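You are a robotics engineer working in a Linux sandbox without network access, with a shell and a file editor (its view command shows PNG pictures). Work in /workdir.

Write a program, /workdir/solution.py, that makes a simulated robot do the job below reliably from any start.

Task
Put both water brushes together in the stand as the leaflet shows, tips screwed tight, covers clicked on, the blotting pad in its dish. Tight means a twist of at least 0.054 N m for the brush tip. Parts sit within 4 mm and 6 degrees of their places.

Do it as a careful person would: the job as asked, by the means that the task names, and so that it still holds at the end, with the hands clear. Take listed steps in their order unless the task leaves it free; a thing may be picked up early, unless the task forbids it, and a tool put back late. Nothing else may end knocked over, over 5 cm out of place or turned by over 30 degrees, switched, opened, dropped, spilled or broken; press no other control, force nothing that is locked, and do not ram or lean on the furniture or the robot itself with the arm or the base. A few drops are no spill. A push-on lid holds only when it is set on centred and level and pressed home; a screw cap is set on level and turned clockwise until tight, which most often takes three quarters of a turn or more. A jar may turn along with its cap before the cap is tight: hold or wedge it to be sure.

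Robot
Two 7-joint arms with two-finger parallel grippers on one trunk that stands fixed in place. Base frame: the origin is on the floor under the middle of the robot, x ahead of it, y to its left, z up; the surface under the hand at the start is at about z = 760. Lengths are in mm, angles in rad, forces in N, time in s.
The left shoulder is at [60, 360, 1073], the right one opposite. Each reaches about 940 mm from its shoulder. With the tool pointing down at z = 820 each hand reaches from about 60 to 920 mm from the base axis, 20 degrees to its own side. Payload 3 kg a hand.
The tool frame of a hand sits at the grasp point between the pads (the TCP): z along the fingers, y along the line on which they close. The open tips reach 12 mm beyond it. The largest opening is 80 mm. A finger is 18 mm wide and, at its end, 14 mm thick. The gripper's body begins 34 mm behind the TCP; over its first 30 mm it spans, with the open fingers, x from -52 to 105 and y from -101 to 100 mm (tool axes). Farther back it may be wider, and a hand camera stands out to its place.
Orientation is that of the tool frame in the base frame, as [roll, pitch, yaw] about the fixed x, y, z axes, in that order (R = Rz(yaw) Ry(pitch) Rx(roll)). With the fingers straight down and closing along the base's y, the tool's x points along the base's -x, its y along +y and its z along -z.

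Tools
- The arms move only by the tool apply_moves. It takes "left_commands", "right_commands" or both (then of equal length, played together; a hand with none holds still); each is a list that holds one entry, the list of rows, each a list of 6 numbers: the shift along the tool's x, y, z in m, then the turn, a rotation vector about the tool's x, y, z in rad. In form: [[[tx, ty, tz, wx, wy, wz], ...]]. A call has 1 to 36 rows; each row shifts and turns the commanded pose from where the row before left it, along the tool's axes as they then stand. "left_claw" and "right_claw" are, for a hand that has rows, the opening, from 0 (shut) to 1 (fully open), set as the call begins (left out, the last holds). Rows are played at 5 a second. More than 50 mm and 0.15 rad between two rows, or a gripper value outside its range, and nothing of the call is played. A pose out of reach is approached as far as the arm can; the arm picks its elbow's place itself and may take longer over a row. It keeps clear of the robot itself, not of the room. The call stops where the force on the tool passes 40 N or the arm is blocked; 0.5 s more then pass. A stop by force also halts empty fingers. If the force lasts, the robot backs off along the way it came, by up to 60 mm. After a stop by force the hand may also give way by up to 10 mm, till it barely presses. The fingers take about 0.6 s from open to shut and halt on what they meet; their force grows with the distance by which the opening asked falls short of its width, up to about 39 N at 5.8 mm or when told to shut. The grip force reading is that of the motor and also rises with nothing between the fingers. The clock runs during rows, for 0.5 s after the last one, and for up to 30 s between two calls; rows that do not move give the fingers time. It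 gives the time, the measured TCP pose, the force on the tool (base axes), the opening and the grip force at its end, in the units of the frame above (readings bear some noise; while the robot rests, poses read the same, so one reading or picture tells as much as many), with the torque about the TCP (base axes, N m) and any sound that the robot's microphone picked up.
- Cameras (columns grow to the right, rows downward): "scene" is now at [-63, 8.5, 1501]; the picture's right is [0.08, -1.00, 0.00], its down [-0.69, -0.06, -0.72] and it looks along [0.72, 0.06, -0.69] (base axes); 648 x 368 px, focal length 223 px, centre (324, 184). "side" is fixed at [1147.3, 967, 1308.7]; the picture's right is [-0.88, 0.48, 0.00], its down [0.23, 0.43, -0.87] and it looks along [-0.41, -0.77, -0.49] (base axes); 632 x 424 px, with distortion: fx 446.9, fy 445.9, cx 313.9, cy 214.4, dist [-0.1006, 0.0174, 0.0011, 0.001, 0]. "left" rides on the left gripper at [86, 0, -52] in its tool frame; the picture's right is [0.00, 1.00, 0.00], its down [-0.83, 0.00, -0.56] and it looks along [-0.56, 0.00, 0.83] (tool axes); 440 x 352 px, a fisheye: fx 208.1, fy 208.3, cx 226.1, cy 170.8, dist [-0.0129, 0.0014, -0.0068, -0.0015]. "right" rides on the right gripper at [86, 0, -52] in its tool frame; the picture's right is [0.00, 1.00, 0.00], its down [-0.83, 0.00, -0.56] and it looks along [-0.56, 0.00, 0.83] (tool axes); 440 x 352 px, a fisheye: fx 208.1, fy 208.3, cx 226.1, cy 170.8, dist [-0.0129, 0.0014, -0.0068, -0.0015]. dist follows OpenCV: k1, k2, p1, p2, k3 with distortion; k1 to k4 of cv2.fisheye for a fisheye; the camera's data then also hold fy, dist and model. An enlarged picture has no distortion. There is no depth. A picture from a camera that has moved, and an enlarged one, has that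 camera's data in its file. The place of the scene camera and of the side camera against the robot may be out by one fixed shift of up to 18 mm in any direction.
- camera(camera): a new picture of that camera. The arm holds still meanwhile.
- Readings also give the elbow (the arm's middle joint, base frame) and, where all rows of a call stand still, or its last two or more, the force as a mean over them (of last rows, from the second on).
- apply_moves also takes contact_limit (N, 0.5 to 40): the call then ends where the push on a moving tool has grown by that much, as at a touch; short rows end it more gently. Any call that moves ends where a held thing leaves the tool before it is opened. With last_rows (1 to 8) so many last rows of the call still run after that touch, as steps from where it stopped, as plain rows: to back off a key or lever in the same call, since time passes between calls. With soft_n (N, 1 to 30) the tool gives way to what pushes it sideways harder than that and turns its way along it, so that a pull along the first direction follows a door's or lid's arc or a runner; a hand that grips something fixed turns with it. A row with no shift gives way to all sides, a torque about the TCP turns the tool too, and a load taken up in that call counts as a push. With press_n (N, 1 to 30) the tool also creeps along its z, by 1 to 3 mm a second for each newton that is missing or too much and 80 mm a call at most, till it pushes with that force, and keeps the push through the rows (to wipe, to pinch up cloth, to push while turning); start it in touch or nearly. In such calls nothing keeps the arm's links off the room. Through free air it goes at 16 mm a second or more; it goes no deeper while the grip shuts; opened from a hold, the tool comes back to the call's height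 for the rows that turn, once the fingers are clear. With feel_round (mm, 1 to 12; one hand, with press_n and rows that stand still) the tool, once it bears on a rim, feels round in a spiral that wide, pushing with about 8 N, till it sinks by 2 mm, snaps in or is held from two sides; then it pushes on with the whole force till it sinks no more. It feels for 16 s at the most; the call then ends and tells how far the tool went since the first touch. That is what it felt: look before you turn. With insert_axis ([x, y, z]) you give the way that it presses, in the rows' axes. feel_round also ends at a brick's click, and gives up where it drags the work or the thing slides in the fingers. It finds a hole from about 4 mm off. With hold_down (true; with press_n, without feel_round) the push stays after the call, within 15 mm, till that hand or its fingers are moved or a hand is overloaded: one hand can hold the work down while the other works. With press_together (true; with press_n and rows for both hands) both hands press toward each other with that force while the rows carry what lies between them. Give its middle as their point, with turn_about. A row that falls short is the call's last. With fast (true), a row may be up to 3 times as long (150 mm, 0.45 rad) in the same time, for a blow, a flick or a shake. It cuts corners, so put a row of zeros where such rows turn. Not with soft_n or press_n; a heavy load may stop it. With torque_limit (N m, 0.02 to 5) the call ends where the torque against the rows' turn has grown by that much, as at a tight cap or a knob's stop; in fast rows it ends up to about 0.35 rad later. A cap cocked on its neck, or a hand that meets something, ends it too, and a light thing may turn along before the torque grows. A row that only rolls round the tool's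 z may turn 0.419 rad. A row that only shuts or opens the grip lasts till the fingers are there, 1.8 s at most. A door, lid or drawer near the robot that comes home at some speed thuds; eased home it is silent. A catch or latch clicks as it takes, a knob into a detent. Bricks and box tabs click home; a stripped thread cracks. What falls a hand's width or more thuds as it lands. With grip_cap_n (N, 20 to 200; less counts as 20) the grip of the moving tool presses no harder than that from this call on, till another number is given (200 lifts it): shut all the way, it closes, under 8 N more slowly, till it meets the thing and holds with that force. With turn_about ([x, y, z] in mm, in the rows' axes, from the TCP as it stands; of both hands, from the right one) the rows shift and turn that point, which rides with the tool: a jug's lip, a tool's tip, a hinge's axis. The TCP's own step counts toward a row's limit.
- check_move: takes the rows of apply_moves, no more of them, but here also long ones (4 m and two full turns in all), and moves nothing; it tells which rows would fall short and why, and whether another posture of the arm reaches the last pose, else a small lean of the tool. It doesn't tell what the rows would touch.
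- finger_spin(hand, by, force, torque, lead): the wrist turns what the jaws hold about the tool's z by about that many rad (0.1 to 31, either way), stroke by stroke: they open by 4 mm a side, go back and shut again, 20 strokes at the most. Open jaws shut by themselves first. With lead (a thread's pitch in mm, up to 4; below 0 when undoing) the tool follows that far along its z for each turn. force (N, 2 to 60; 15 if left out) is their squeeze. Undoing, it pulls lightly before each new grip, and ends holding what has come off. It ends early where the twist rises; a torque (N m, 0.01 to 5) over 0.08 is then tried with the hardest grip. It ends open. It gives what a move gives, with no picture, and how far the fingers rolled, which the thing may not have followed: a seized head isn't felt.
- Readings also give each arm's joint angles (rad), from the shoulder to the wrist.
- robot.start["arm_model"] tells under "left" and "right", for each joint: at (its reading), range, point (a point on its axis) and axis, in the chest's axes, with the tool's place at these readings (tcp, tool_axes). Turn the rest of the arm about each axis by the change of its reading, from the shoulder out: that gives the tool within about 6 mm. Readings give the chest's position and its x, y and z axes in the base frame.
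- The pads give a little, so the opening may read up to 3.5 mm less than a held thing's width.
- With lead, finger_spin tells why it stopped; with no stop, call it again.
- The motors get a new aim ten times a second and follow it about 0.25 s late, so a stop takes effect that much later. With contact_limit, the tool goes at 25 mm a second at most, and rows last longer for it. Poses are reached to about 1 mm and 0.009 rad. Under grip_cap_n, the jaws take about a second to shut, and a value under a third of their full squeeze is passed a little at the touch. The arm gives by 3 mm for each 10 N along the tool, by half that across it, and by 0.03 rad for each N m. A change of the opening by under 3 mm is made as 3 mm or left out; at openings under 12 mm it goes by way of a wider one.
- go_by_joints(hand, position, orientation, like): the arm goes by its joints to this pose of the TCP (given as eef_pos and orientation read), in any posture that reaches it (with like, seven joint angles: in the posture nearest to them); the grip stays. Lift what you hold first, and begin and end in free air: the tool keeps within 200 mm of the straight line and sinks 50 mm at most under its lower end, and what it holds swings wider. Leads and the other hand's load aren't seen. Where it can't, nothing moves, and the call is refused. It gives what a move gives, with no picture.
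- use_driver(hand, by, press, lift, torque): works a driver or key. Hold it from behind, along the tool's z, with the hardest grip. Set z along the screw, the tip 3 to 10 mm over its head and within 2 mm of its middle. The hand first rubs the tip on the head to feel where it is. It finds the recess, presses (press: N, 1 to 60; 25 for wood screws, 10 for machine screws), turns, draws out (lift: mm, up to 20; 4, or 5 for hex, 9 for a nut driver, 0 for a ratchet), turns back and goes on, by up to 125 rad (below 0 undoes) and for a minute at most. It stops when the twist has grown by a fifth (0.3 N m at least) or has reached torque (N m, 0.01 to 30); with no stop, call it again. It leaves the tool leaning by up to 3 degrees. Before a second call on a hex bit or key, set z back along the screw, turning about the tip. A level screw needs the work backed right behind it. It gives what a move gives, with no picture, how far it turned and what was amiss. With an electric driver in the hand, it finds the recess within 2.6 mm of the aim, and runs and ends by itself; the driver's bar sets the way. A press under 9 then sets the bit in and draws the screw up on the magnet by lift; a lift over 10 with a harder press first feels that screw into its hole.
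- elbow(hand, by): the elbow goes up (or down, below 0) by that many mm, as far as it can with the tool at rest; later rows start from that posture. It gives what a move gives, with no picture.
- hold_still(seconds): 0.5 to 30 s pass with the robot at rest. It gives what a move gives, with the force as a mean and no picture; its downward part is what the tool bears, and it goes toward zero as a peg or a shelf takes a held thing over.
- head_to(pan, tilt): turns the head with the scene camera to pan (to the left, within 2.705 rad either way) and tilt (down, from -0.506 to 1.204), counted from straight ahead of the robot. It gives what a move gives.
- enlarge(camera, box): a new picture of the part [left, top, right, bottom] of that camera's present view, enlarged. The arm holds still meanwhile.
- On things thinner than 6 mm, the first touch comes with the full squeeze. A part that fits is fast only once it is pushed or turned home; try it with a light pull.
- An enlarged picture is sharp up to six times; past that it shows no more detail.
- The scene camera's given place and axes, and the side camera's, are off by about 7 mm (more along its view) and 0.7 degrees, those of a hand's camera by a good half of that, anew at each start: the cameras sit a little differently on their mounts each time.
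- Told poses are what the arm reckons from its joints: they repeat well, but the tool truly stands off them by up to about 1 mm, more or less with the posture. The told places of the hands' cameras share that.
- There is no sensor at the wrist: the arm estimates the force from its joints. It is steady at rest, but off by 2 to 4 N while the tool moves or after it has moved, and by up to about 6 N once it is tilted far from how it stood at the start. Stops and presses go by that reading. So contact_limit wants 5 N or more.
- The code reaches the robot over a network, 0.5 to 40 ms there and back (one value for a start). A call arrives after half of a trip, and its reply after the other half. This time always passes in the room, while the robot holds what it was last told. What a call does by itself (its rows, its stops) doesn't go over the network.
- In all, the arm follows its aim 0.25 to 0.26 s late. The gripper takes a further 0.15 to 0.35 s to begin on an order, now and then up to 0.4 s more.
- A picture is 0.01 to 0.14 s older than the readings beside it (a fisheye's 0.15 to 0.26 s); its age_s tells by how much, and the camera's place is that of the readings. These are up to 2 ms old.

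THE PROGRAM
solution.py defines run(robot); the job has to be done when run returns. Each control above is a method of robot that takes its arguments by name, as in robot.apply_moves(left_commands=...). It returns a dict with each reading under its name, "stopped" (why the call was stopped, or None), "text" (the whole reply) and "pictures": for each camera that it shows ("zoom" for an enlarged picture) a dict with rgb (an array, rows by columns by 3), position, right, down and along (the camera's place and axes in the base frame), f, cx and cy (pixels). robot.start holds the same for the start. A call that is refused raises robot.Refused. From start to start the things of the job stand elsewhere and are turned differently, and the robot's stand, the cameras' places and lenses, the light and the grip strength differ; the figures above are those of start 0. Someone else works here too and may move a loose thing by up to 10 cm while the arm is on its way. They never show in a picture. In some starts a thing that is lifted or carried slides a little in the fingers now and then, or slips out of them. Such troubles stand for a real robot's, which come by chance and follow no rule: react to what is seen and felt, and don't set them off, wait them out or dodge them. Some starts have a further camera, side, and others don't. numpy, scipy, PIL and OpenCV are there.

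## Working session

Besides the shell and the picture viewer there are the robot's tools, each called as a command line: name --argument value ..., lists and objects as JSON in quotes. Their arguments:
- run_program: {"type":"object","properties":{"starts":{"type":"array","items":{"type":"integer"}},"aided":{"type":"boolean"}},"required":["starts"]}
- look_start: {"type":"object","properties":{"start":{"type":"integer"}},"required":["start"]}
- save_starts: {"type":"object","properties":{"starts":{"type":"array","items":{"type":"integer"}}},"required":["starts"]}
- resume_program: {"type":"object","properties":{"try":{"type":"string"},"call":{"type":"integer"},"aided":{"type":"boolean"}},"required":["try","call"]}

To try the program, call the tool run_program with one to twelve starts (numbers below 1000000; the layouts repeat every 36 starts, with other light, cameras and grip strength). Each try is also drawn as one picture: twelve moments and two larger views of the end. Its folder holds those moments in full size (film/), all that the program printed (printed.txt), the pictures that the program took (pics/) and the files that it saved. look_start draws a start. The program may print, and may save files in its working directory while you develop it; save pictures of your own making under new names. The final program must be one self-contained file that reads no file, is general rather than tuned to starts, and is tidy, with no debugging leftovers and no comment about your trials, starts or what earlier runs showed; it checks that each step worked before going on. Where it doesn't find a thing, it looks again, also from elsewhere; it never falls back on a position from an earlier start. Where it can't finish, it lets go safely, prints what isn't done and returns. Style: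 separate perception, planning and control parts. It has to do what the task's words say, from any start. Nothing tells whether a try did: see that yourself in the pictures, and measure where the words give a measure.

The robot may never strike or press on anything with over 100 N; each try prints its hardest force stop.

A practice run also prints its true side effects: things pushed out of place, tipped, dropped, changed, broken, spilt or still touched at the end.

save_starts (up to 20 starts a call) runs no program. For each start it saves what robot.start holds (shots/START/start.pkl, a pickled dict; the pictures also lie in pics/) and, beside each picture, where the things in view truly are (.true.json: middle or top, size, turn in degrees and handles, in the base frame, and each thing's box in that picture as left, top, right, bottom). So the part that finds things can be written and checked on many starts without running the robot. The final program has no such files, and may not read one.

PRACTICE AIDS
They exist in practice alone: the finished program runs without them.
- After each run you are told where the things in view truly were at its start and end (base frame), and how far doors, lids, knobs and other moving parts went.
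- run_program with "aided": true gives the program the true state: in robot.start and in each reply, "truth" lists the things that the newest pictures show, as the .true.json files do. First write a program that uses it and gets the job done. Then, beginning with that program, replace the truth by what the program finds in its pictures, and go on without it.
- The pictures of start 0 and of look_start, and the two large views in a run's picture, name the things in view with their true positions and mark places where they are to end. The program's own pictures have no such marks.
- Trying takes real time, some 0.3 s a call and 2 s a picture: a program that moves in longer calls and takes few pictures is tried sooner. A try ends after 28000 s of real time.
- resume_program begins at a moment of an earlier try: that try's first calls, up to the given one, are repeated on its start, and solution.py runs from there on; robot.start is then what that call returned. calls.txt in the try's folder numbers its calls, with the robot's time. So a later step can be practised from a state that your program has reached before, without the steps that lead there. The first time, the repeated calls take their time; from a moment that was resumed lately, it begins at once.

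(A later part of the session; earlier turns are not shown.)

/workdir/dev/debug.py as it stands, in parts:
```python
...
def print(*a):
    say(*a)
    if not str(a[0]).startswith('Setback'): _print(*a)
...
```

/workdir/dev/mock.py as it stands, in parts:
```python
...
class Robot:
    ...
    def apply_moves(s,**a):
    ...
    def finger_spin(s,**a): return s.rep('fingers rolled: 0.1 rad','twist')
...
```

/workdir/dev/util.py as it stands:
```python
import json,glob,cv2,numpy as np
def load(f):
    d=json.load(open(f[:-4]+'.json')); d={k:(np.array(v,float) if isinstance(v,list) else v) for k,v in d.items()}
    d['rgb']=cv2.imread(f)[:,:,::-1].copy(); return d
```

```bash
cd /workdir; sed -n 290,545p dev/src/c_perception.py
```

```text
    count, _, blobs, _ = cv2.connectedComponentsWithStats(
        cv2.morphologyEx((evidence > 0).astype(np.uint8), cv2.MORPH_CLOSE, np.ones((5, 5), np.uint8)))
    reach = int(0.5 * shape.length) + 36
    evidence = cv2.copyMakeBorder(evidence, *[reach + 20] * 4, cv2.BORDER_CONSTANT, value=-1)
    found = []
    for left, top, width, height, area in blobs[1:count]:
        if not 120 < area < 7000:
            continue
        window = evidence[top:top + height + 2 * reach + 40, left:left + width + 2 * reach + 40]
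        ray = (grid[top + height // 2, left + width // 2] - view.eye) @ surface[:3, :3]
        trials = []
        for heading in np.arange(0, 90 if shape is PAD else 360, 7.5) * DEG:
            scores = cv2.matchTemplate(window, spotting_template(shape, heading, ray, reach), cv2.TM_CCORR)
            row, column = np.unravel_index(scores.argmax(), scores.shape)
            middle = np.array([low[0] + top + row - 20, low[1] + left + column - 20, 0.0])
            trials.append((float(scores[row, column]), surface @ lying(shape, middle, heading)))
        found.append(max(trials, key=lambda entry: entry[0]))
    return sorted(found, key=lambda entry: -entry[0])


def spot_parts(view, parts, surface, low, high, known, boxes):
    """Where several parts lie, as far as the view shows them; the clearest are settled first."""
    found, known = {}, list(known)
    for colour in {part.colour: None for part in parts}:
        wanted = [part for part in parts if part.colour == colour]
        while wanted:
            best = [(*spot, part) for part in wanted
                    for spot in spot_part(view, part, surface, low, high, known, boxes)[:1]]
            score, frame, part = max(best, key=lambda entry: entry[0] + entry[2].shape.length / 600, default=(0, 0, 0))
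            if score < 0.5:
                break
            found[part] = frame
            known.append(Part(part.shape, colour, frame))
            wanted.remove(part)
    return found


def search(score, spread, rounds=7, tries=120):
    """The step within about the spread that scores best, by ever narrower random trials."""
    random = np.random.default_rng(0)
    best, width = np.zeros(len(spread)), np.array(spread, float)
    middle = best
    for _ in range(rounds):
        steps = np.vstack([best, middle + width * random.standard_normal((tries, len(spread)))])
        order = np.argsort([-score(step) for step in steps])
        elite = steps[order[:tries // 8]]
        best, middle, width = elite[0], elite[:tries // 16].mean(axis=0), 0.75 * elite.std(axis=0) + 0.3 * width
    return best


class Silhouette:
    """Scores poses of a shape by how well its coloured pieces cover the evidence of a view."""

    def __init__(self, view, shape, evidence, guess, slack, boxes=()):
        self.view = view
        vertices = shape.vertices()
        pixels = view.project(transform(guess, corners(vertices.min(axis=0) - slack, vertices.max(axis=0) + slack)))
        self.low = np.clip(pixels.min(axis=0), 0, view.size - 8).astype(int)
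        high = np.clip(pixels.max(axis=0), self.low + 8, view.size).astype(int)
        crop = evidence[self.low[1]:high[1], self.low[0]:high[0]]
        self.scale = min(1.0, 150 / max(crop.shape))
        self.evidence = cv2.resize(crop, None, fx=self.scale, fy=self.scale, interpolation=cv2.INTER_AREA)
        rows, columns = np.indices(self.evidence.shape)
        rays = view.rays((np.stack([columns, rows], axis=-1) + 0.5) / self.scale - 0.5 + self.low)
        nearest = np.linalg.norm(transform(guess, vertices) - view.eye, axis=1).min()
        self.evidence[~view.shows(view.eye + rays * nearest, boxes)] = 0
        self.coloured = np.maximum(self.evidence, 0)
        self.pieces = nearest_last(shape, transform(inverse(guess), view.eye))
        self.area = max(1, np.count_nonzero(self.draw(guess) == 1))

    def draw(self, frame):
        """1 on the coloured pieces and 2 on the others."""
        canvas = np.zeros(self.evidence.shape, np.uint8)
        eye = inverse(frame) @ self.view.frame
        for vertices, material in self.pieces:
            pixels = (self.view.project(vertices, eye) + 0.5 - self.low) * self.scale - 0.5
            fill_hull(canvas, pixels, 1 if material == 'colour' else 2)
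        return canvas

    def score(self, frame):
        canvas = self.draw(frame)
        return (self.evidence[canvas == 1].sum() - self.coloured[canvas == 2].sum()) / self.area

    def cover(self, frame):
        """The share of the coloured pieces, as far as they are in sight, that shows the colour."""
        inside = self.evidence[self.draw(frame) == 1]
        return np.count_nonzero(inside > 0) / max(np.count_nonzero(inside), 0.25 * self.area)


def shape_outline(shape, boxes):
    """An outline function for fit_edges: where a shape's pieces stand out from what is behind them."""
    def outline(view, frame):
        pieces = nearest_last(shape, transform(inverse(frame), view.eye))
        pixels = [view.project(transform(frame, vertices)) for vertices, _ in pieces]
        loops = [cv2.convexHull(points.astype(np.float32), returnPoints=False)[:, 0] for points in pixels]
        all_points, all_normals = [], []
        for k, ((vertices, material), loop) in enumerate(zip(pieces, loops)):
            following = np.roll(loop, -1)
            sides = pixels[k][following] - pixels[k][loop]
            lengths = np.linalg.norm(sides, axis=1) + 1e-9
            ends = np.cumsum(lengths)
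            marks = np.arange(2, ends[-1], max(4, ends[-1] / 150))
            side = np.searchsorted(ends, marks)
            share = (1 - (ends[side] - marks) / lengths[side])[:, None]
            points = (1 - share) * vertices[loop[side]] + share * vertices[following[side]]
            normals = sides[side][:, ::-1] * (1, -1) / lengths[side, None]
            beside = view.project(transform(frame, points)) + 1.5 * normals
            keep = view.shows(transform(frame, points), boxes)
            for j, (_, other_material) in enumerate(pieces):
                if j > k or (j < k and other_material == material):
                    hull = pixels[j][loops[j]].astype(np.float32)
                    keep &= np.array([cv2.pointPolygonTest(hull, tuple(p), False) < 0 for p in beside.tolist()], bool)
            all_points.append(points[keep])
            all_normals.append(normals[keep])
        return np.vstack(all_points), np.vstack(all_normals)

    return outline


class Contour:
    """Scores poses of a shape by how well its outline runs along edges in a view."""

    def __init__(self, view, shape, frame, boxes, blur):
        self.view = view
        self.points, normals = shape_outline(shape, boxes)(view, frame)
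        self.sectors = np.round(np.arctan2(normals[:, 1], normals[:, 0]) / math.pi * 8).astype(int) % 8
        smooth = cv2.GaussianBlur(np.sqrt(np.maximum(view.rgb, 0)), (0, 0), 1.0)
        across, down = (cv2.Sobel(smooth, -1, k, 1 - k, scale=1 / 8) for k in (1, 0))
        self.nearness = []
        for angle in np.arange(8) * math.pi / 8:
            along = np.linalg.norm(across * math.cos(angle) + down * math.sin(angle), axis=2)
            aside = np.linalg.norm(down * math.cos(angle) - across * math.sin(angle), axis=2)
            strength = np.clip((along - 1.5 * aside - 0.1) / 0.5, 0, 1)
            self.nearness.append(cv2.GaussianBlur(strength, (0, 0), blur) * max(1, blur / 1.5))
        self.nearness = np.minimum(self.nearness, 1)

    def score(self, frame):
        if not len(self.points):
            return 0.0
        columns, rows = np.clip(np.round(self.view.project(transform(frame, self.points))), 0, self.view.size - 1).astype(int).T
        return self.nearness[self.sectors, rows, columns].mean()


def fit_part(views, part, guess, spread, others=(), boxes=(), pivot=None):
    """The pose of a part near a guess, first roughly by its colour and outline and then exactly by its edges."""
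    shape, spread = part.shape, np.array(spread, float)
    pivot = shape.middle if pivot is None else pivot
    slack = 2.5 * spread[:3].max() + 4
    scale = np.mean([view.focal / np.linalg.norm(view.eye - transform(guess, pivot)) for view in views])
    silhouettes = [Silhouette(view, shape, evidence_without(view, part.colour, others, 0), guess, slack, boxes)
                   for view in views]
    contours = [Contour(view, shape, guess, boxes, max(1.5, 0.45 * scale)) for view in views]

    def score(step):
        frame = nudged(guess, step, pivot)
        unlikely = ((step / np.maximum(spread, 1e-9)) ** 2).sum()
        matches = [silhouette.score(frame) + 1.5 * contour.score(frame)
                   for silhouette, contour in zip(silhouettes, contours)]
        return np.mean(matches) - 0.003 * unlikely

    rough = nudged(guess, search(score, spread), pivot)
    reaches = [max(2.0, mm * scale) for mm in (1.2, 0.8, 0.5, 0.3)]
    fit = fit_edges(views, shape_outline(shape, boxes), rough, spread, reaches, pivot)
    fit.cover = np.mean([silhouette.cover(fit.frame) for silhouette in silhouettes])
    return fit


def hollowness(view, end):
    """Above zero if the end of a tube is open: an evenly lit ring whose inside looks different."""
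    image = np.log(view.rgb + 10)
    end = pose(end[:3, 3], axes(end[:3, 2], view.eye - end[:3, 3]))
    shifts = np.column_stack(combinations((0,), np.linspace(-0.5, 0.5, 5), np.linspace(-1.8, 0.75, 18)))

    def rings(*radii):
        points = np.vstack([section(radius, radius, 0, count=24) for radius in radii])
        return view.sample(image, transform(end, points + shifts[:, None]))

    rim, inside = rings(6.3, 6.7), rings(2.5, 3.7, 4.7)
    usual = np.median(rim, axis=1, keepdims=True)
    contrast = np.median(np.abs((inside - usual).mean(axis=2)), axis=1)
    unevenness = np.percentile(np.abs(rim - usual).mean(axis=2), 75, axis=1) + 0.02
    return float(np.clip(math.log((contrast / unevenness).max() / 1.17 + 1e-6), -0.8, 0.8))


def end_for_end(frame, shape):
    return nudged(frame, [0, 0, 0, 0, math.pi, 0], shape.middle)


def open_at_foot(views, frame, boxes):
    """The evidence that a cover's open end is at the foot of its pose, and not at the top."""
    evidence = 0.0
    for view, (sign, ending) in itertools.product(views, ((1, frame), (-1, end_for_end(frame, COVER)))):
        facing = -ending[:3, 2] @ unit(view.eye - ending[:3, 3])
        if facing > 0.15 and view.shows(transform(ending, section(7, 7, 0)), boxes).mean() > 0.55:
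            evidence += sign * hollowness(view, ending @ pose(rotation=turn(X * math.pi)))
    return evidence


def crossing(eyes, points):
    """The point nearest to the rays from some eyes through some points; near the points if that is vague."""
    normal, target = 0.002 * np.eye(3), 0.002 * np.mean(points, axis=0)
    for eye, point in zip(eyes, points):
        across = np.eye(3) - np.outer(unit(point - eye), unit(point - eye))
        normal, target = normal + across, target + across @ eye
    return np.linalg.solve(normal, target)


def measure_lying(views, part, others, boxes):
    """The pose of a loose part from close views, or None if it is not in them."""
    shape = part.shape
    surface = pose(part.hub - Z * transform(lying(shape, np.zeros(3), 0), shape.hub)[2])
    spots = [(view, *spot) for view in views
             for spot in spot_part(view, part, surface, (-75, -75), (75, 75), others, boxes)[:1] if spot[0] > 0.4]
    if not spots:
        return None
    hub = crossing([view.eye for view, _, _ in spots], [transform(frame, shape.hub) for _, _, frame in spots])
    heading = heading_of(max(spots, key=lambda spot: spot[1])[2][:3, 0 if shape is PAD else 2])
    spread = (2.5, 2.5, 2.5, 0.12, 0.12, 0.08 if shape is PAD else 0)
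    trials = []
    for flip, roll in itertools.product((0,) if shape is PAD else (0, 180), (0, 90) if shape is BARREL else (0,)):
        guess = lying(shape, np.zeros(3), heading + flip * DEG) @ pose(rotation=turn(Z * roll * DEG))
        fit = fit_part(views, part, shifted(guess, hub - transform(guess, shape.hub)), spread, others, boxes, shape.hub)
        score = fit.support + fit.cover - roll / 2000
        if shape is COVER:
            unmoved = part.sure and np.linalg.norm(part.hub - hub) < 5
            score += open_at_foot(views, fit.frame, boxes) / 3 + 0.2 * unmoved * fit.frame[:3, 2] @ part.frame[:3, 2]
        trials.append((score, fit))
    fit = max(trials, key=lambda trial: trial[0])[1]
    return fit.frame if fit.credible and fit.cover + fit.support > 1.2 else None


def spot_leaflet(view, board):
    """Roughly where the leaflet stands, to the left of the board."""
    sheet = transform(LEAFLET_SHEET, corners((0, 0, 0), (0, LEAFLET_WIDTH, LEAFLET_SLANT)))
    foot = corners((0, 0, 0), (LEAFLET_DEPTH, LEAFLET_WIDTH, 0))
    shape = Shape('leaflet', [(sheet, 'colour'), (foot, 'colour')], [], LEAFLET_SLANT)
    guess = board @ pose((-135, 260, -STAND_TO_TABLE))
    silhouette = Silhouette(view, shape, paper_evidence(view), guess, 80)
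    step = search(lambda trial: silhouette.score(nudged(guess, trial)), (25, 30, 0, 0, 0, 0.07), rounds=9)
    return nudged(guess, step)


def fit_leaflet(views, guess):
    points, directions = leaflet_outline()

    def outline(view, frame):
        placed = transform(frame, points)
        along = unit(view.project(transform(frame, points + directions)) - view.project(placed))
        shown = view.shows(placed)
        return points[shown], along[shown, ::-1] * (1, -1)

    return fit_edges(views, outline, guess, np.array([8, 8, 0, 0, 0, 0.04]), (20, 14, 10, 7, 5, 3, 2), X * 60)
```

```bash
cd /workdir; grep -E "spin|screw|reach_over|press|lower|see_seated" runs/035_start46/trace.txt | cut -c1-200 | sed -n 4,40p; echo; for r in runs/035_*; do echo $r $(grep -E "\] spin" $r/trace.txt | grep -oE "\([0-9.]+, (True|False)\)" | tr -d '() ' | sed 's/,True/!/;s/,False//' | tr '\n' ' '); done
```

```text
[474 583s] lower True left [0.27 0.69 0.07] F [-0.9 -1.9  2.9] q [ 0.51  0.71  0.2   1.86 -2.33  1.03 -0.53] 
[488 602s] reach_over right q [ 0.56  0.7   0.01  1.36 -0.01  1.09 -1.01] 
[490 603s]  fit see_seated blue tip [679.17  30.26 892.22] hd 104 tilt 0.7 sup 0.93 cov 0.54 d [ 0.08  0.46 -0.58] [-0.65 -0.16 -0.  ]  
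[493 637s] spin (6.283, False) [679.2  30.2 889.4] F [-0.4  0.1  0.5] q7 -0.934 
[493 637s] spin  
[495 668s] spin (6.283, False) [678.9  29.3 888.4] F [ 0.  -1.   0.9] q7 -0.895 
[495 668s] spin  
[497 698s] spin (6.283, False) [677.8  29.2 887.1] F [ 1.2 -0.1  1.3] q7 -0.883 
[497 698s] spin  
[499 714s] STOP finger_spin the twist at the wrist rose to the torque asked for
[499 714s] spin (1.484, True) [678.7  30.6 887.1] F [-0.1  0.4  0.5] q7 0.738 
[499 714s] spin  
[501 732s] STOP finger_spin the twist at the wrist rose to the torque asked for
[501 732s] spin (0.576, True) [678.5  29.2 887.1] F [-0.1 -0.8  0.9] q7 -0.291 
[501 732s] spin  
[503 748s] STOP finger_spin the twist at the wrist rose to the torque asked for
[503 748s] spin (0.524, True) [679.4  29.8 887. ] F [-0.3  0.4 -0.5] q7 -0.304 
[503 748s] spin  
[505 762s] STOP finger_spin the twist at the wrist rose to the torque asked for
[505 762s] spin (0.035, True) [679.4  29.5 886.6] F [-0.1  0.2  0.1] q7 -0.639 
[505 762s] spin  
[510 771s] screw blue tip  
[634 926s] lower True left [ 0.28 -0.63 -0.19] F [-2.1 -0.2  5.1] q [ 0.57  0.71  0.13  1.87 -2.34  1.07 -0.47] 
[652 952s] reach_over right q [ 0.46  0.61  0.05  1.52 -0.03  1.02 -1.06] 
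[654 953s]  fit see_seated orange tip [679.71 -20.1  892.43] hd 84 tilt 0.3 sup 0.83 cov 0.87 d [ 0.55  0.18 -0.38] [-0.29  0.03 -0.  ]  
[660 982s] spin (6.283, False) [679.8 -20.3 890.1] F [0.  0.5 0.5] q7 1.927 
[660 982s] spin  
[662 1022s] spin (6.283, False) [680.1 -20.3 888.7] F [ 0.2 -0.1  0.2] q7 -0.785 
[662 1022s] spin  
[664 1044s] spin (6.283, False) [678.9 -19.4 887.4] F [-0.4 -0.4  0.6] q7 1.801 
[664 1044s] spin  
[666 1069s] STOP finger_spin the twist at the wrist rose to the torque asked for
[666 1069s] spin (0.489, True) [678.5 -19.7 886.5] F [ 0.6 -0.9  1. ] q7 -1.492 
[666 1069s] spin  
[668 1082s] STOP finger_spin the twist at the wrist rose to the torque asked for
[668 1082s] spin (0.035, True) [679.8 -20.5 886.4] F [-0.4  1.   0.5] q7 -1.333 
[668 1082s] spin  

runs/035_start38 6.283 6.283 6.283 0.209! 0.035! 6.283 6.283 6.283 0.157! 0.052!
runs/035_start42 6.283 6.283 6.283 0.593! 0.384! 0.035! 6.283 6.283 6.283 0.209! 0.035!
runs/035_start43 6.283 6.283 6.283 0.314! 3.927! 6.283 0.209! 0.035! 6.283 6.283 6.283 0.035! 0.035!
runs/035_start44 6.283 6.283 6.283 0.035! 0.052! 6.283 6.283 6.283 0.279! 0.209!
runs/035_start46 6.283 6.283 6.283 1.484! 0.576! 0.524! 0.035! 6.283 6.283 6.283 0.489! 0.035!
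runs/035_start48 6.283 6.283 5.498! 0.052! 6.283 6.283 6.283 0.035! 0.052!
runs/035_start49 6.283 6.283 6.283 2.985! 0.035! 6.283 6.283 6.283 0.157! 0.157!
runs/035_start57
runs/035_start60 6.283 6.283 6.283 1.484! 1.763! 2.81! 0.035! 6.283 6.283 6.283 4.206! 0.209!
runs/035_start63 6.283 6.283 6.283 0.209! 0.052! 6.283 6.283 6.283 0.314! 0.052!
runs/035_start73 6.283 6.283 6.283 0.75! 0.401! 0.314! 0.052! 6.283 6.283 6.283 0.332! 0.035!
runs/035_start76 6.283 6.283 6.283 0.332! 0.035! 6.283 6.283 6.283 0.035! 0.052!
```

```bash
cd /workdir; grep -h "heard" runs/035_*/trace.txt | sed 's/^[^]]*]//' | sort | uniq -c; for s in 43 60; do grep -E "\] spin \(" runs/035_start$s/trace.txt | cut -c1-120; echo; done
```

```text
     22  heard: snap
[568 741s] spin (6.283, False) [729.9  30.4 889.4] F [-0.1  1.8  1.9] q7 -1.058 
[570 772s] spin (6.283, False) [729.2  30.6 888.4] F [-0.6  2.6  0.4] q7 -1.031 
[572 802s] spin (6.283, False) [728.7  29.8 887.7] F [0.  2.  2.8] q7 -1.018 
[574 816s] spin (0.314, True) [730.1  30.7 887.4] F [0.1 2.8 2. ] q7 -1.457 
[576 858s] spin (3.927, True) [730.1  30.6 887.8] F [-1.1  1.5  1.6] q7 0.941 
[578 907s] spin (6.283, False) [730.2  30.8 888.1] F [ 0.6 -0.1 -0.9] q7 -0.143 
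[580 922s] spin (0.209, True) [729.7  30.9 886.8] F [0.1 0.4 1.8] q7 -1.306 
[582 936s] spin (0.035, True) [729.   30.2 886.4] F [0.5 3.8 0.8] q7 -1.239 
[684 1087s] spin (6.283, False) [729.1 -18.4 889.4] F [-0.1  1.5  0.8] q7 1.916 
[686 1122s] spin (6.283, False) [729.2 -18.4 888.3] F [-1.2 -0.1  0.1] q7 -0.981 
[688 1153s] spin (6.283, False) [729.5 -20.1 886.2] F [-2.9  1.2  1.9] q7 -0.979 
[690 1167s] spin (0.035, True) [729.7 -18.9 886.2] F [-1.5  1.9  0.8] q7 -0.798 
[692 1180s] spin (0.035, True) [729.6 -19.5 886.3] F [-1.2 -0.3  0.3] q7 -0.806 

[618 796s] spin (6.283, False) [680.1  80.2 889.2] F [-0.2  3.2 -2.6] q7 -0.883 
[620 826s] spin (6.283, False) [679.2  80.4 887.9] F [ 1.3  4.  -1.3] q7 -0.855 
[622 856s] spin (6.283, False) [680.   80.2 887.3] F [ 2.2  3.6 -2.4] q7 -0.836 
[624 883s] spin (1.484, True) [679.4  79.4 887.7] F [ 0.6  3.2 -0.5] q7 1.038 
[626 911s] spin (1.763, True) [679.8  80.8 887.7] F [ 1.1  2.1 -0.9] q7 0.054 
[628 954s] spin (2.81, True) [679.6  80.1 889.7] F [ 2.2  3.3 -1.6] q7 -0.723 
[630 968s] spin (0.035, True) [680.4  79.9 887.5] F [ 0.5  2.7 -1.9] q7 -0.991 
[733 1125s] spin (6.283, False) [680.6  31.2 889.5] F [ 0.6  2.3 -1.7] q7 -0.934 
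[735 1156s] spin (6.283, False) [679.8  30.4 887.9] F [ 2.   3.4 -1.6] q7 -0.899 
[737 1186s] spin (6.283, False) [680.1  29.9 887.5] F [ 0.7  3.9 -2. ] q7 -0.881 
[739 1226s] spin (4.206, True) [679.7  28.6 887.3] F [-0.2  4.5 -0.8] q7 -2.527 
[741 1242s] spin (0.209, True) [680.3  31.4 887.7] F [-0.4  3.2 -1.6] q7 -0.579 
```

```bash
cd /workdir; cat > solution.py <<'E'
import numpy as np, math
from scipy.spatial.transform import Rotation
def run(robot):
    s=robot.start; side=min(('left','right'),key=lambda k:s[k+'_eef_pos'][2]); home=np.array(s[side+'_eef_pos']); R0=Rotation.from_euler('xyz',s[side+'_orientation'])
    def tell(tag):
        r=robot.camera(camera=side)
        print(tag,[(t['name'][6:],t['centre'],t.get('yaw')) for t in r['truth'] if t['name'] in('brush tip','brush barrel') and abs(t['centre'][1]-home[1])<6 and t['centre'][2]>800])
    tell('start')
    for k in range(9):
        r=robot.finger_spin(hand=side,by=2*math.pi if k>3 else 2.0,force=25,torque=0.09)
        tell(str([l for l in r['text'].splitlines() if l.startswith('fingers rolled')])+str(r['stopped'])[:30]+str(r[side+'_eef_pos']))
        R=Rotation.from_euler('xyz',r[side+'_orientation']); d=R.inv().apply(home-np.array(r[side+'_eef_pos']))/1000; w=(R.inv()*R0).as_rotvec(); n=max(1,math.ceil(np.linalg.norm(w)/0.12))
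        robot.apply_moves(**{side+'_commands':[[[*d.tolist(),0,0,0]]+[[0,0,0,*(w/n).tolist()]]*n+[[0]*6]*2]})
    raise SystemError('diagnostic only')
E
```

```text
(no output)
```

resume_program --try "035_start43" --call 575 --aided true

```text
start 43: the program crashed; ended at 972 s after 28 calls; force stops 0; side effects: none; picture: runs/038_start43/film.png
truly, at the start (base frame, mm): blotting pad middle [598.0, -151.0, 775.0], turned 154.0 degrees; brush barrel middle [740.0, 130.0, 780.0], turned -180.0 degrees; brush barrel middle [740.0, -170.0, 780.0], turned 0.0 degrees; brush tip middle [703.0, 208.0, 770.0], turned 105.0 degrees; brush cover middle [619.0, 65.0, 773.0], turned -63.0 degrees; brush tip middle [596.0, 100.0, 766.0], turned -154.0 degrees; brush cover middle [618.0, -91.0, 773.0], turned 1.0 degrees; water brush leaflet middle [670.0, 477.0, 893.0], turned -91.0 degrees; brush stand middle [730.0, -23.0, 783.0], turned -90.0 degrees; project board middle [700.0, -20.0, 770.0], turned -90.0 degrees
truly, at the end (base frame, mm): blotting pad middle [730.0, -73.0, 785.0], turned 180.0 degrees; brush barrel middle [730.0, 30.0, 821.0], turned 84.0 degrees; brush barrel middle [730.0, -20.0, 821.0], turned 90.0 degrees; brush tip middle [730.0, 30.0, 889.0], turned 163.0 degrees; brush cover middle [619.0, 65.0, 773.0], turned -63.0 degrees; brush tip middle [596.0, 100.0, 766.0], turned -154.0 degrees; brush cover middle [618.0, -91.0, 773.0], turned 1.0 degrees; brush stand middle [730.0, -24.0, 783.0], turned -90.0 degrees; project board middle [700.0, -20.0, 770.0], turned -90.0 degrees; water brush middle [864.0, 31.0, 772.0], turned 146.0 degrees; brush head middle [920.0, 72.0, 772.0], turned 149.0 degrees; pen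 cap middle [896.0, 150.0, 771.0], turned -103.0 degrees; pen cap middle [906.0, 161.0, 771.0], turned 74.0 degrees; pen cap middle [910.0, 175.0, 771.0], turned -95.0 degrees; flamingo card middle [969.0, 52.0, 765.0], its own corners [[907.0, 85.0, 765.0], [918.0, 4.0, 765.0], [1030.0, 19.0, 765.0], [1019.0, 100.0, 765.0]], 100% lying open; melon brush pen middle [949.0, 136.0, 770.0], turned -103.0 degrees
start [('barrel', [730.0, 30.0, 821.0], 84.0), ('tip', [730.0, 30.0, 889.0], 166.0)]
['fingers rolled: 0.681']the twist at the wrist rose to[729.7, 31.0, 887.5] [('barrel', [730.0, 30.0, 821.0], 84.0), ('tip', [730.0, 30.0, 889.0], 163.0)]
['fingers rolled: 0.401']the twist at the wrist rose to[728.9, 30.8, 887.4] [('barrel', [730.0, 30.0, 821.0], 85.0), ('tip', [730.0, 30.0, 889.0], 164.0)]
['fingers rolled: 2.007']None[728.8, 30.9, 887.7] [('barrel', [730.0, 30.0, 821.0], 87.0), ('tip', [730.0, 30.0, 889.0], 167.0)]
['fingers rolled: 0.035']the twist at the wrist rose to[729.4, 29.8, 887.4] [('barrel', [730.0, 30.0, 821.0], 84.0), ('tip', [730.0, 30.0, 889.0], 163.0)]
['fingers rolled: 0.035']the twist at the wrist rose to[728.5, 30.5, 887.6] [('barrel', [730.0, 30.0, 821.0], 85.0), ('tip', [730.0, 30.0, 889.0], 164.0)]
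['fingers rolled: 0.506']the twist at the wrist rose to[729.5, 31.9, 887.8] [('barrel', [730.0, 30.0, 821.0], 85.0), ('tip', [730.0, 30.0, 889.0], 164.0)]
['fingers rolled: 1.78']the twist at the wrist rose to[729.5, 29.7, 886.6] [('barrel', [730.0, 30.0, 821.0], 84.0), ('tip', [730.0, 30.0, 889.0], 163.0)]
['fingers rolled: 0.401']the twist at the wrist rose to[728.9, 30.6, 887.8] [('barrel', [730.0, 30.0, 821.0], 85.0), ('tip', [730.0, 30.0, 889.0], 164.0)]
['fingers rolled: 0.157']the twist at the wrist rose to[729.1, 30.5, 887.4] [('barrel', [730.0, 30.0, 821.0], 84.0), ('tip', [730.0, 30.0, 889.0], 163.0)]
Traceback (most recent call last):
  File "solution.py", line 14, in run
    raise SystemError('diagnostic only')
SystemError: diagnostic only
```

resume_program --try "035_start43" --call 693 --aided true

```text
start 43: the program crashed; ended at 1307 s after 28 calls; force stops 0; side effects: none; picture: runs/039_start43/film.png
truly, at the start (base frame, mm): blotting pad middle [598.0, -151.0, 775.0], turned 154.0 degrees; brush barrel middle [740.0, 130.0, 780.0], turned -180.0 degrees; brush barrel middle [740.0, -170.0, 780.0], turned 0.0 degrees; brush tip middle [703.0, 208.0, 770.0], turned 105.0 degrees; brush cover middle [619.0, 65.0, 773.0], turned -63.0 degrees; brush tip middle [596.0, 100.0, 766.0], turned -154.0 degrees; brush cover middle [618.0, -91.0, 773.0], turned 1.0 degrees; water brush leaflet middle [670.0, 477.0, 893.0], turned -91.0 degrees; brush stand middle [730.0, -23.0, 783.0], turned -90.0 degrees; project board middle [700.0, -20.0, 770.0], turned -90.0 degrees
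truly, at the end (base frame, mm): blotting pad middle [730.0, -73.0, 785.0], turned 180.0 degrees; brush barrel middle [730.0, 31.0, 821.0], turned 90.0 degrees; brush barrel middle [730.0, -20.0, 821.0], turned 87.0 degrees; brush tip middle [730.0, 31.0, 889.0], turned 169.0 degrees; brush cover middle [619.0, 65.0, 773.0], turned -63.0 degrees; brush tip middle [730.0, -20.0, 889.0], turned -169.0 degrees; brush cover middle [618.0, -91.0, 773.0], turned 1.0 degrees; brush stand middle [730.0, -24.0, 783.0], turned -90.0 degrees; project board middle [700.0, -20.0, 770.0], turned -90.0 degrees; water brush middle [864.0, 31.0, 772.0], turned 146.0 degrees; brush head middle [920.0, 72.0, 772.0], turned 149.0 degrees; pen cap middle [896.0, 150.0, 771.0], turned -103.0 degrees; blank white card middle [867.0, -216.0, 765.0], its own corners [[825.0, -272.0, 765.0], [907.0, -273.0, 765.0], [909.0, -160.0, 765.0], [827.0, -159.0, 765.0]], 100% lying open; flamingo card middle [969.0, 52.0, 765.0], its own corners [[907.0, 85.0, 765.0], [918.0, 4.0, 765.0], [1030.0, 19.0, 765.0], [1019.0, 100.0, 765.0]], 100% lying open; pen cap middle [910.0, 175.0, 771.0], turned -95.0 degrees; pen cap middle [886.0, 196.0, 771.0], turned -105.0 degrees
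start [('barrel', [730.0, -20.0, 821.0], 87.0), ('tip', [730.0, -20.0, 889.0], -170.0)]
['fingers rolled: 0.035']the twist at the wrist rose to[729.6, -20.0, 886.7] [('barrel', [730.0, -20.0, 821.0], 87.0), ('tip', [730.0, -20.0, 889.0], -169.0)]
['fingers rolled: 0.157']the twist at the wrist rose to[729.7, -20.2, 886.9] [('barrel', [730.0, -20.0, 821.0], 87.0), ('tip', [730.0, -20.0, 889.0], -170.0)]
['fingers rolled: 0.14']the twist at the wrist rose to[729.7, -20.4, 886.9] [('barrel', [730.0, -20.0, 821.0], 87.0), ('tip', [730.0, -20.0, 889.0], -169.0)]
['fingers rolled: 0.157']the twist at the wrist rose to[729.6, -19.6, 886.2] [('barrel', [730.0, -20.0, 821.0], 87.0), ('tip', [730.0, -20.0, 889.0], -170.0)]
['fingers rolled: 0.035']the twist at the wrist rose to[729.6, -20.0, 886.2] [('barrel', [730.0, -20.0, 821.0], 87.0), ('tip', [730.0, -20.0, 889.0], -169.0)]
['fingers rolled: 0.035']the twist at the wrist rose to[729.4, -20.5, 886.7] [('barrel', [730.0, -20.0, 821.0], 88.0), ('tip', [730.0, -20.0, 889.0], -168.0)]
['fingers rolled: 0.14']the twist at the wrist rose to[729.5, -19.8, 886.5] [('barrel', [730.0, -20.0, 821.0], 87.0), ('tip', [730.0, -20.0, 889.0], -169.0)]
['fingers rolled: 0.035']the twist at the wrist rose to[729.6, -19.6, 886.5] [('barrel', [730.0, -20.0, 821.0], 88.0), ('tip', [730.0, -20.0, 889.0], -169.0)]
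['fingers rolled: 0.157']the twist at the wrist rose to[729.6, -19.7, 887.0] [('barrel', [730.0, -20.0, 821.0], 87.0), ('tip', [730.0, -20.0, 889.0], -169.0)]
Traceback (most recent call last):
  File "solution.py", line 14, in run
    raise SystemError('diagnostic only')
SystemError: diagnostic only
```

```bash
cd /workdir; cp /tmp/solution_035.py solution.py; cat /tmp/d0.txt /tmp/d1.txt | wc -l; cat /tmp/d0.txt /tmp/d1.txt | grep -vE "\| (no watcher magenta pad )?Done" | cut -c1-330
```

```text
72
7 [magenta pad to [-162. -226.] 0] cpu 25 sw 487 mpadR0 bbarL0 obarR0 btip*L1 btip*L3 btipR1 otipR5 bcovR1 ocovR0 | left arm has no clear way. Done.
19 [blue barrel to [ 3. 48.] 154] cpu 29 sw 937 mpadR0 | 0 views of blue barrel x168 blue barrel was not found. x14 Giving up: the blue barrel was not found. Not done: blue barrel, orange barrel, blue tip, orange tip, blue cover, orange cover.
21 [orange barrel to [  63. -130.] -9] cpu 39 sw 1054 mpadR0 bbarL0 | 0 views of orange barrel x169 orange barrel was not found. x14 Giving up: the orange barrel was not found. Not done: orange barrel, blue tip, orange tip, blue cover, orange cover.
8 [magenta pad to [-49. 171.] 0] cpu 17 sw 537 mpadL2 bbarL3 obarR0 btipL1 otipR7 bcovL1 ocovL3 | magenta pad cannot be reached. x3 Done.
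13 [magenta pad to [-117.  182.] 0] cpu 31 sw 649 mpadR1 bbar*L-0 otip>>R2[-7. 10.] otip*L12b1.4 bbarR3 obarR0 btip*L8 btipR1 otipL1 bcovR1 ocovR1 | blue tip cannot be reached. x3 Done.
```

```bash
cd /workdir; awk 'length>120 {print FILENAME":"FNR": "$0}' dev/src/*.py; python3 -m pyflakes --version; python3 -m pycodestyle --version; cat dev/lab.py | head -30; grep -n "search(\|calibrate(\|placed\b" dev/src/*.py
```

```text
dev/src/c_perception.py:429:         columns, rows = np.clip(np.round(self.view.project(transform(frame, self.points))), 0, self.view.size - 1).astype(int).T
dev/src/d_planning.py:252:         self.heights = cv2.dilate(heights, cv2.getStructuringElement(cv2.MORPH_ELLIPSE, (2 * round(margin / step) + 1,) * 2))
dev/src/d_planning.py:318:                 yield Grasp(inverse(self.tools[k]) @ part.frame, self.openings[k], self.widths[k], self.bites[k], costs[k])
dev/src/d_planning.py:429:             batch = batch[leeway.fingers_clear(batch.tools, share * batch.openings + (1 - share) * batch.widths, points)]
dev/src/d_planning.py:469:     batch = Candidates(tools, opening, opening, bites, costs, np.arange(len(costs)) // 15)[bites > -3].within_reach(chains)
dev/src/e_control.py:66:         links = [Box(pose(middle), np.full(3, radius), radius) for middle, radius in zip(*self.planner.chain.spheres(self.joints))]
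dev/src/f_task.py:227:         found |= spot_parts(view, [part for part in parts if part not in found], self.stand, (-70, -150), (70, 90), known, [])
dev/src/f_task.py:246:                 if any(self.aim_camera(arm, target, slanting(home, lean * DEG), (260, 330), home) for lean in (5, 25, 45)):
dev/src/f_task.py:263:                       for bearing in (40, -40, 140, -140, 0, 180)] + [slanting(home, lean * DEG) for lean in (5, 25, 45)]
dev/src/f_task.py:281:         if part.sure and stand_boxes(self.stand)[1].distance(part.hub) < 20 and part.shape is PAD and self.inspect(part):
dev/src/f_task.py:354:                 tries = sum(other is part and angle_between(direction, tried) < 20 * DEG for other, tried in self.tried_views)
dev/src/f_task.py:410:             stations = [*(shifted(tool, shift) for shift in way), tool] + ([] if push is None else [shifted(tool, push)])
dev/src/f_task.py:441:                 reach = next((reach for grasp in grasps for reach in self.reaches(part, grasp, boxes, way * share)), None)
dev/src/f_task.py:530:                     entries = arm.planner.entry([shifted(tool, Z * HOVER), shifted(tool, Z * (lift - 6))], boxes, arm.joints)
dev/src/f_task.py:648:             fit = fit_stand([view], self.stand, screens + carried, spread=(3, 3, 0, 0, 0, 0.02), reaches=(12, 8, 5, 3, 2))
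dev/src/f_task.py:671:         if seats[-1] is None and self.track_stand(self.look_past_hand(eyes[-1], self.stand[:3, 3] + corners((-150, -150, 0), (150, 150, 0)))):
import glob,pickle,time,json,sys
for _f in sorted(glob.glob('/workdir/dev/src/[a-f]_*.py')): exec(compile(open(_f).read(),_f,'exec'))
exec(open('/workdir/dev/util.py').read())
np.set_printoptions(precision=2,suppress=True,linewidth=200)
def draw(view,things,scale=1,boxes=(),text=''):
    im=cv2.resize(np.clip(view.rgb,0,255).astype(np.uint8)[:,:,::-1],None,fx=scale,fy=scale,interpolation=cv2.INTER_CUBIC)
    for shape,frame in things:
        P,N=shape_outline(shape,boxes)(view,frame)
        for u in view.project(transform(frame,P)): cv2.circle(im,tuple(np.round(((u+.5)*scale-.5)*16).astype(int)),10,(0,255,0),-1,cv2.LINE_AA,4)
    cv2.putText(im,text,(3,14),0,0.45,(0,255,255),1)
    return im
def drawbox(im,view,box,scale=1):
    C=transform(box.frame,corners(-box.half,box.half)); U=((view.project(C)+.5)*scale).astype(int)
    for i in range(8):
        for b in(1,2,4):
            if not i&b: cv2.line(im,tuple(U[i]),tuple(U[i|b]),(0,0,255),1,cv2.LINE_AA)
def sheet(ims,cols,out='/tmp/m.png'):
    H=max(i.shape[0] for i in ims);W=max(i.shape[1] for i in ims); M=np.zeros(((len(ims)+cols-1)//cols*H,cols*W,3),np.uint8)
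    for k,i in enumerate(ims): M[k//cols*H:k//cols*H+i.shape[0],k%cols*W:k%cols*W+i.shape[1]]=i
    cv2.imwrite(out,M)
dev/src/a_geometry.py:77:def placed(frames, points):
dev/src/c_perception.py:166:        placed = transform(frame, points)
dev/src/c_perception.py:167:        pixels = view.project(placed)
dev/src/c_perception.py:171:        shown = view.shows(placed + Z * 0.5, [*boxes, stand_boxes(frame)[0]])
dev/src/c_perception.py:177:def calibrate(views, guess):
dev/src/c_perception.py:327:def search(score, spread, rounds=7, tries=120):
dev/src/c_perception.py:450:    rough = nudged(guess, search(score, spread), pivot)
dev/src/c_perception.py:528:    step = search(lambda trial: silhouette.score(nudged(guess, trial)), (25, 30, 0, 0, 0, 0.07), rounds=9)
dev/src/c_perception.py:536:        placed = transform(frame, points)
dev/src/c_perception.py:537:        along = unit(view.project(transform(frame, points + directions)) - view.project(placed))
dev/src/c_perception.py:538:        shown = view.shows(placed)
dev/src/d_planning.py:256:        points = placed(tools, points)
dev/src/d_planning.py:275:        gaps = [box.distance(placed(tools, HAND_POINTS)).min(axis=1) for box in self.roofs]
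dev/src/f_task.py:165:            self.calibrate(arm)
dev/src/f_task.py:181:    def calibrate(self, arm):
dev/src/f_task.py:194:            fit = calibrate(views, guess)
dev/src/f_task.py:239:    def search(self, part):
dev/src/f_task.py:288:            self.search(part)
dev/src/f_task.py:295:    def misplaced(self, arm, parts):
dev/src/f_task.py:318:        wrong = self.misplaced(watcher, parts) if watcher else dict.fromkeys(parts)
dev/src/f_task.py:326:                    wrong = self.misplaced(arm, list(wrong))
python3.13: No module named pyflakes
python3.13: No module named pycodestyle
```

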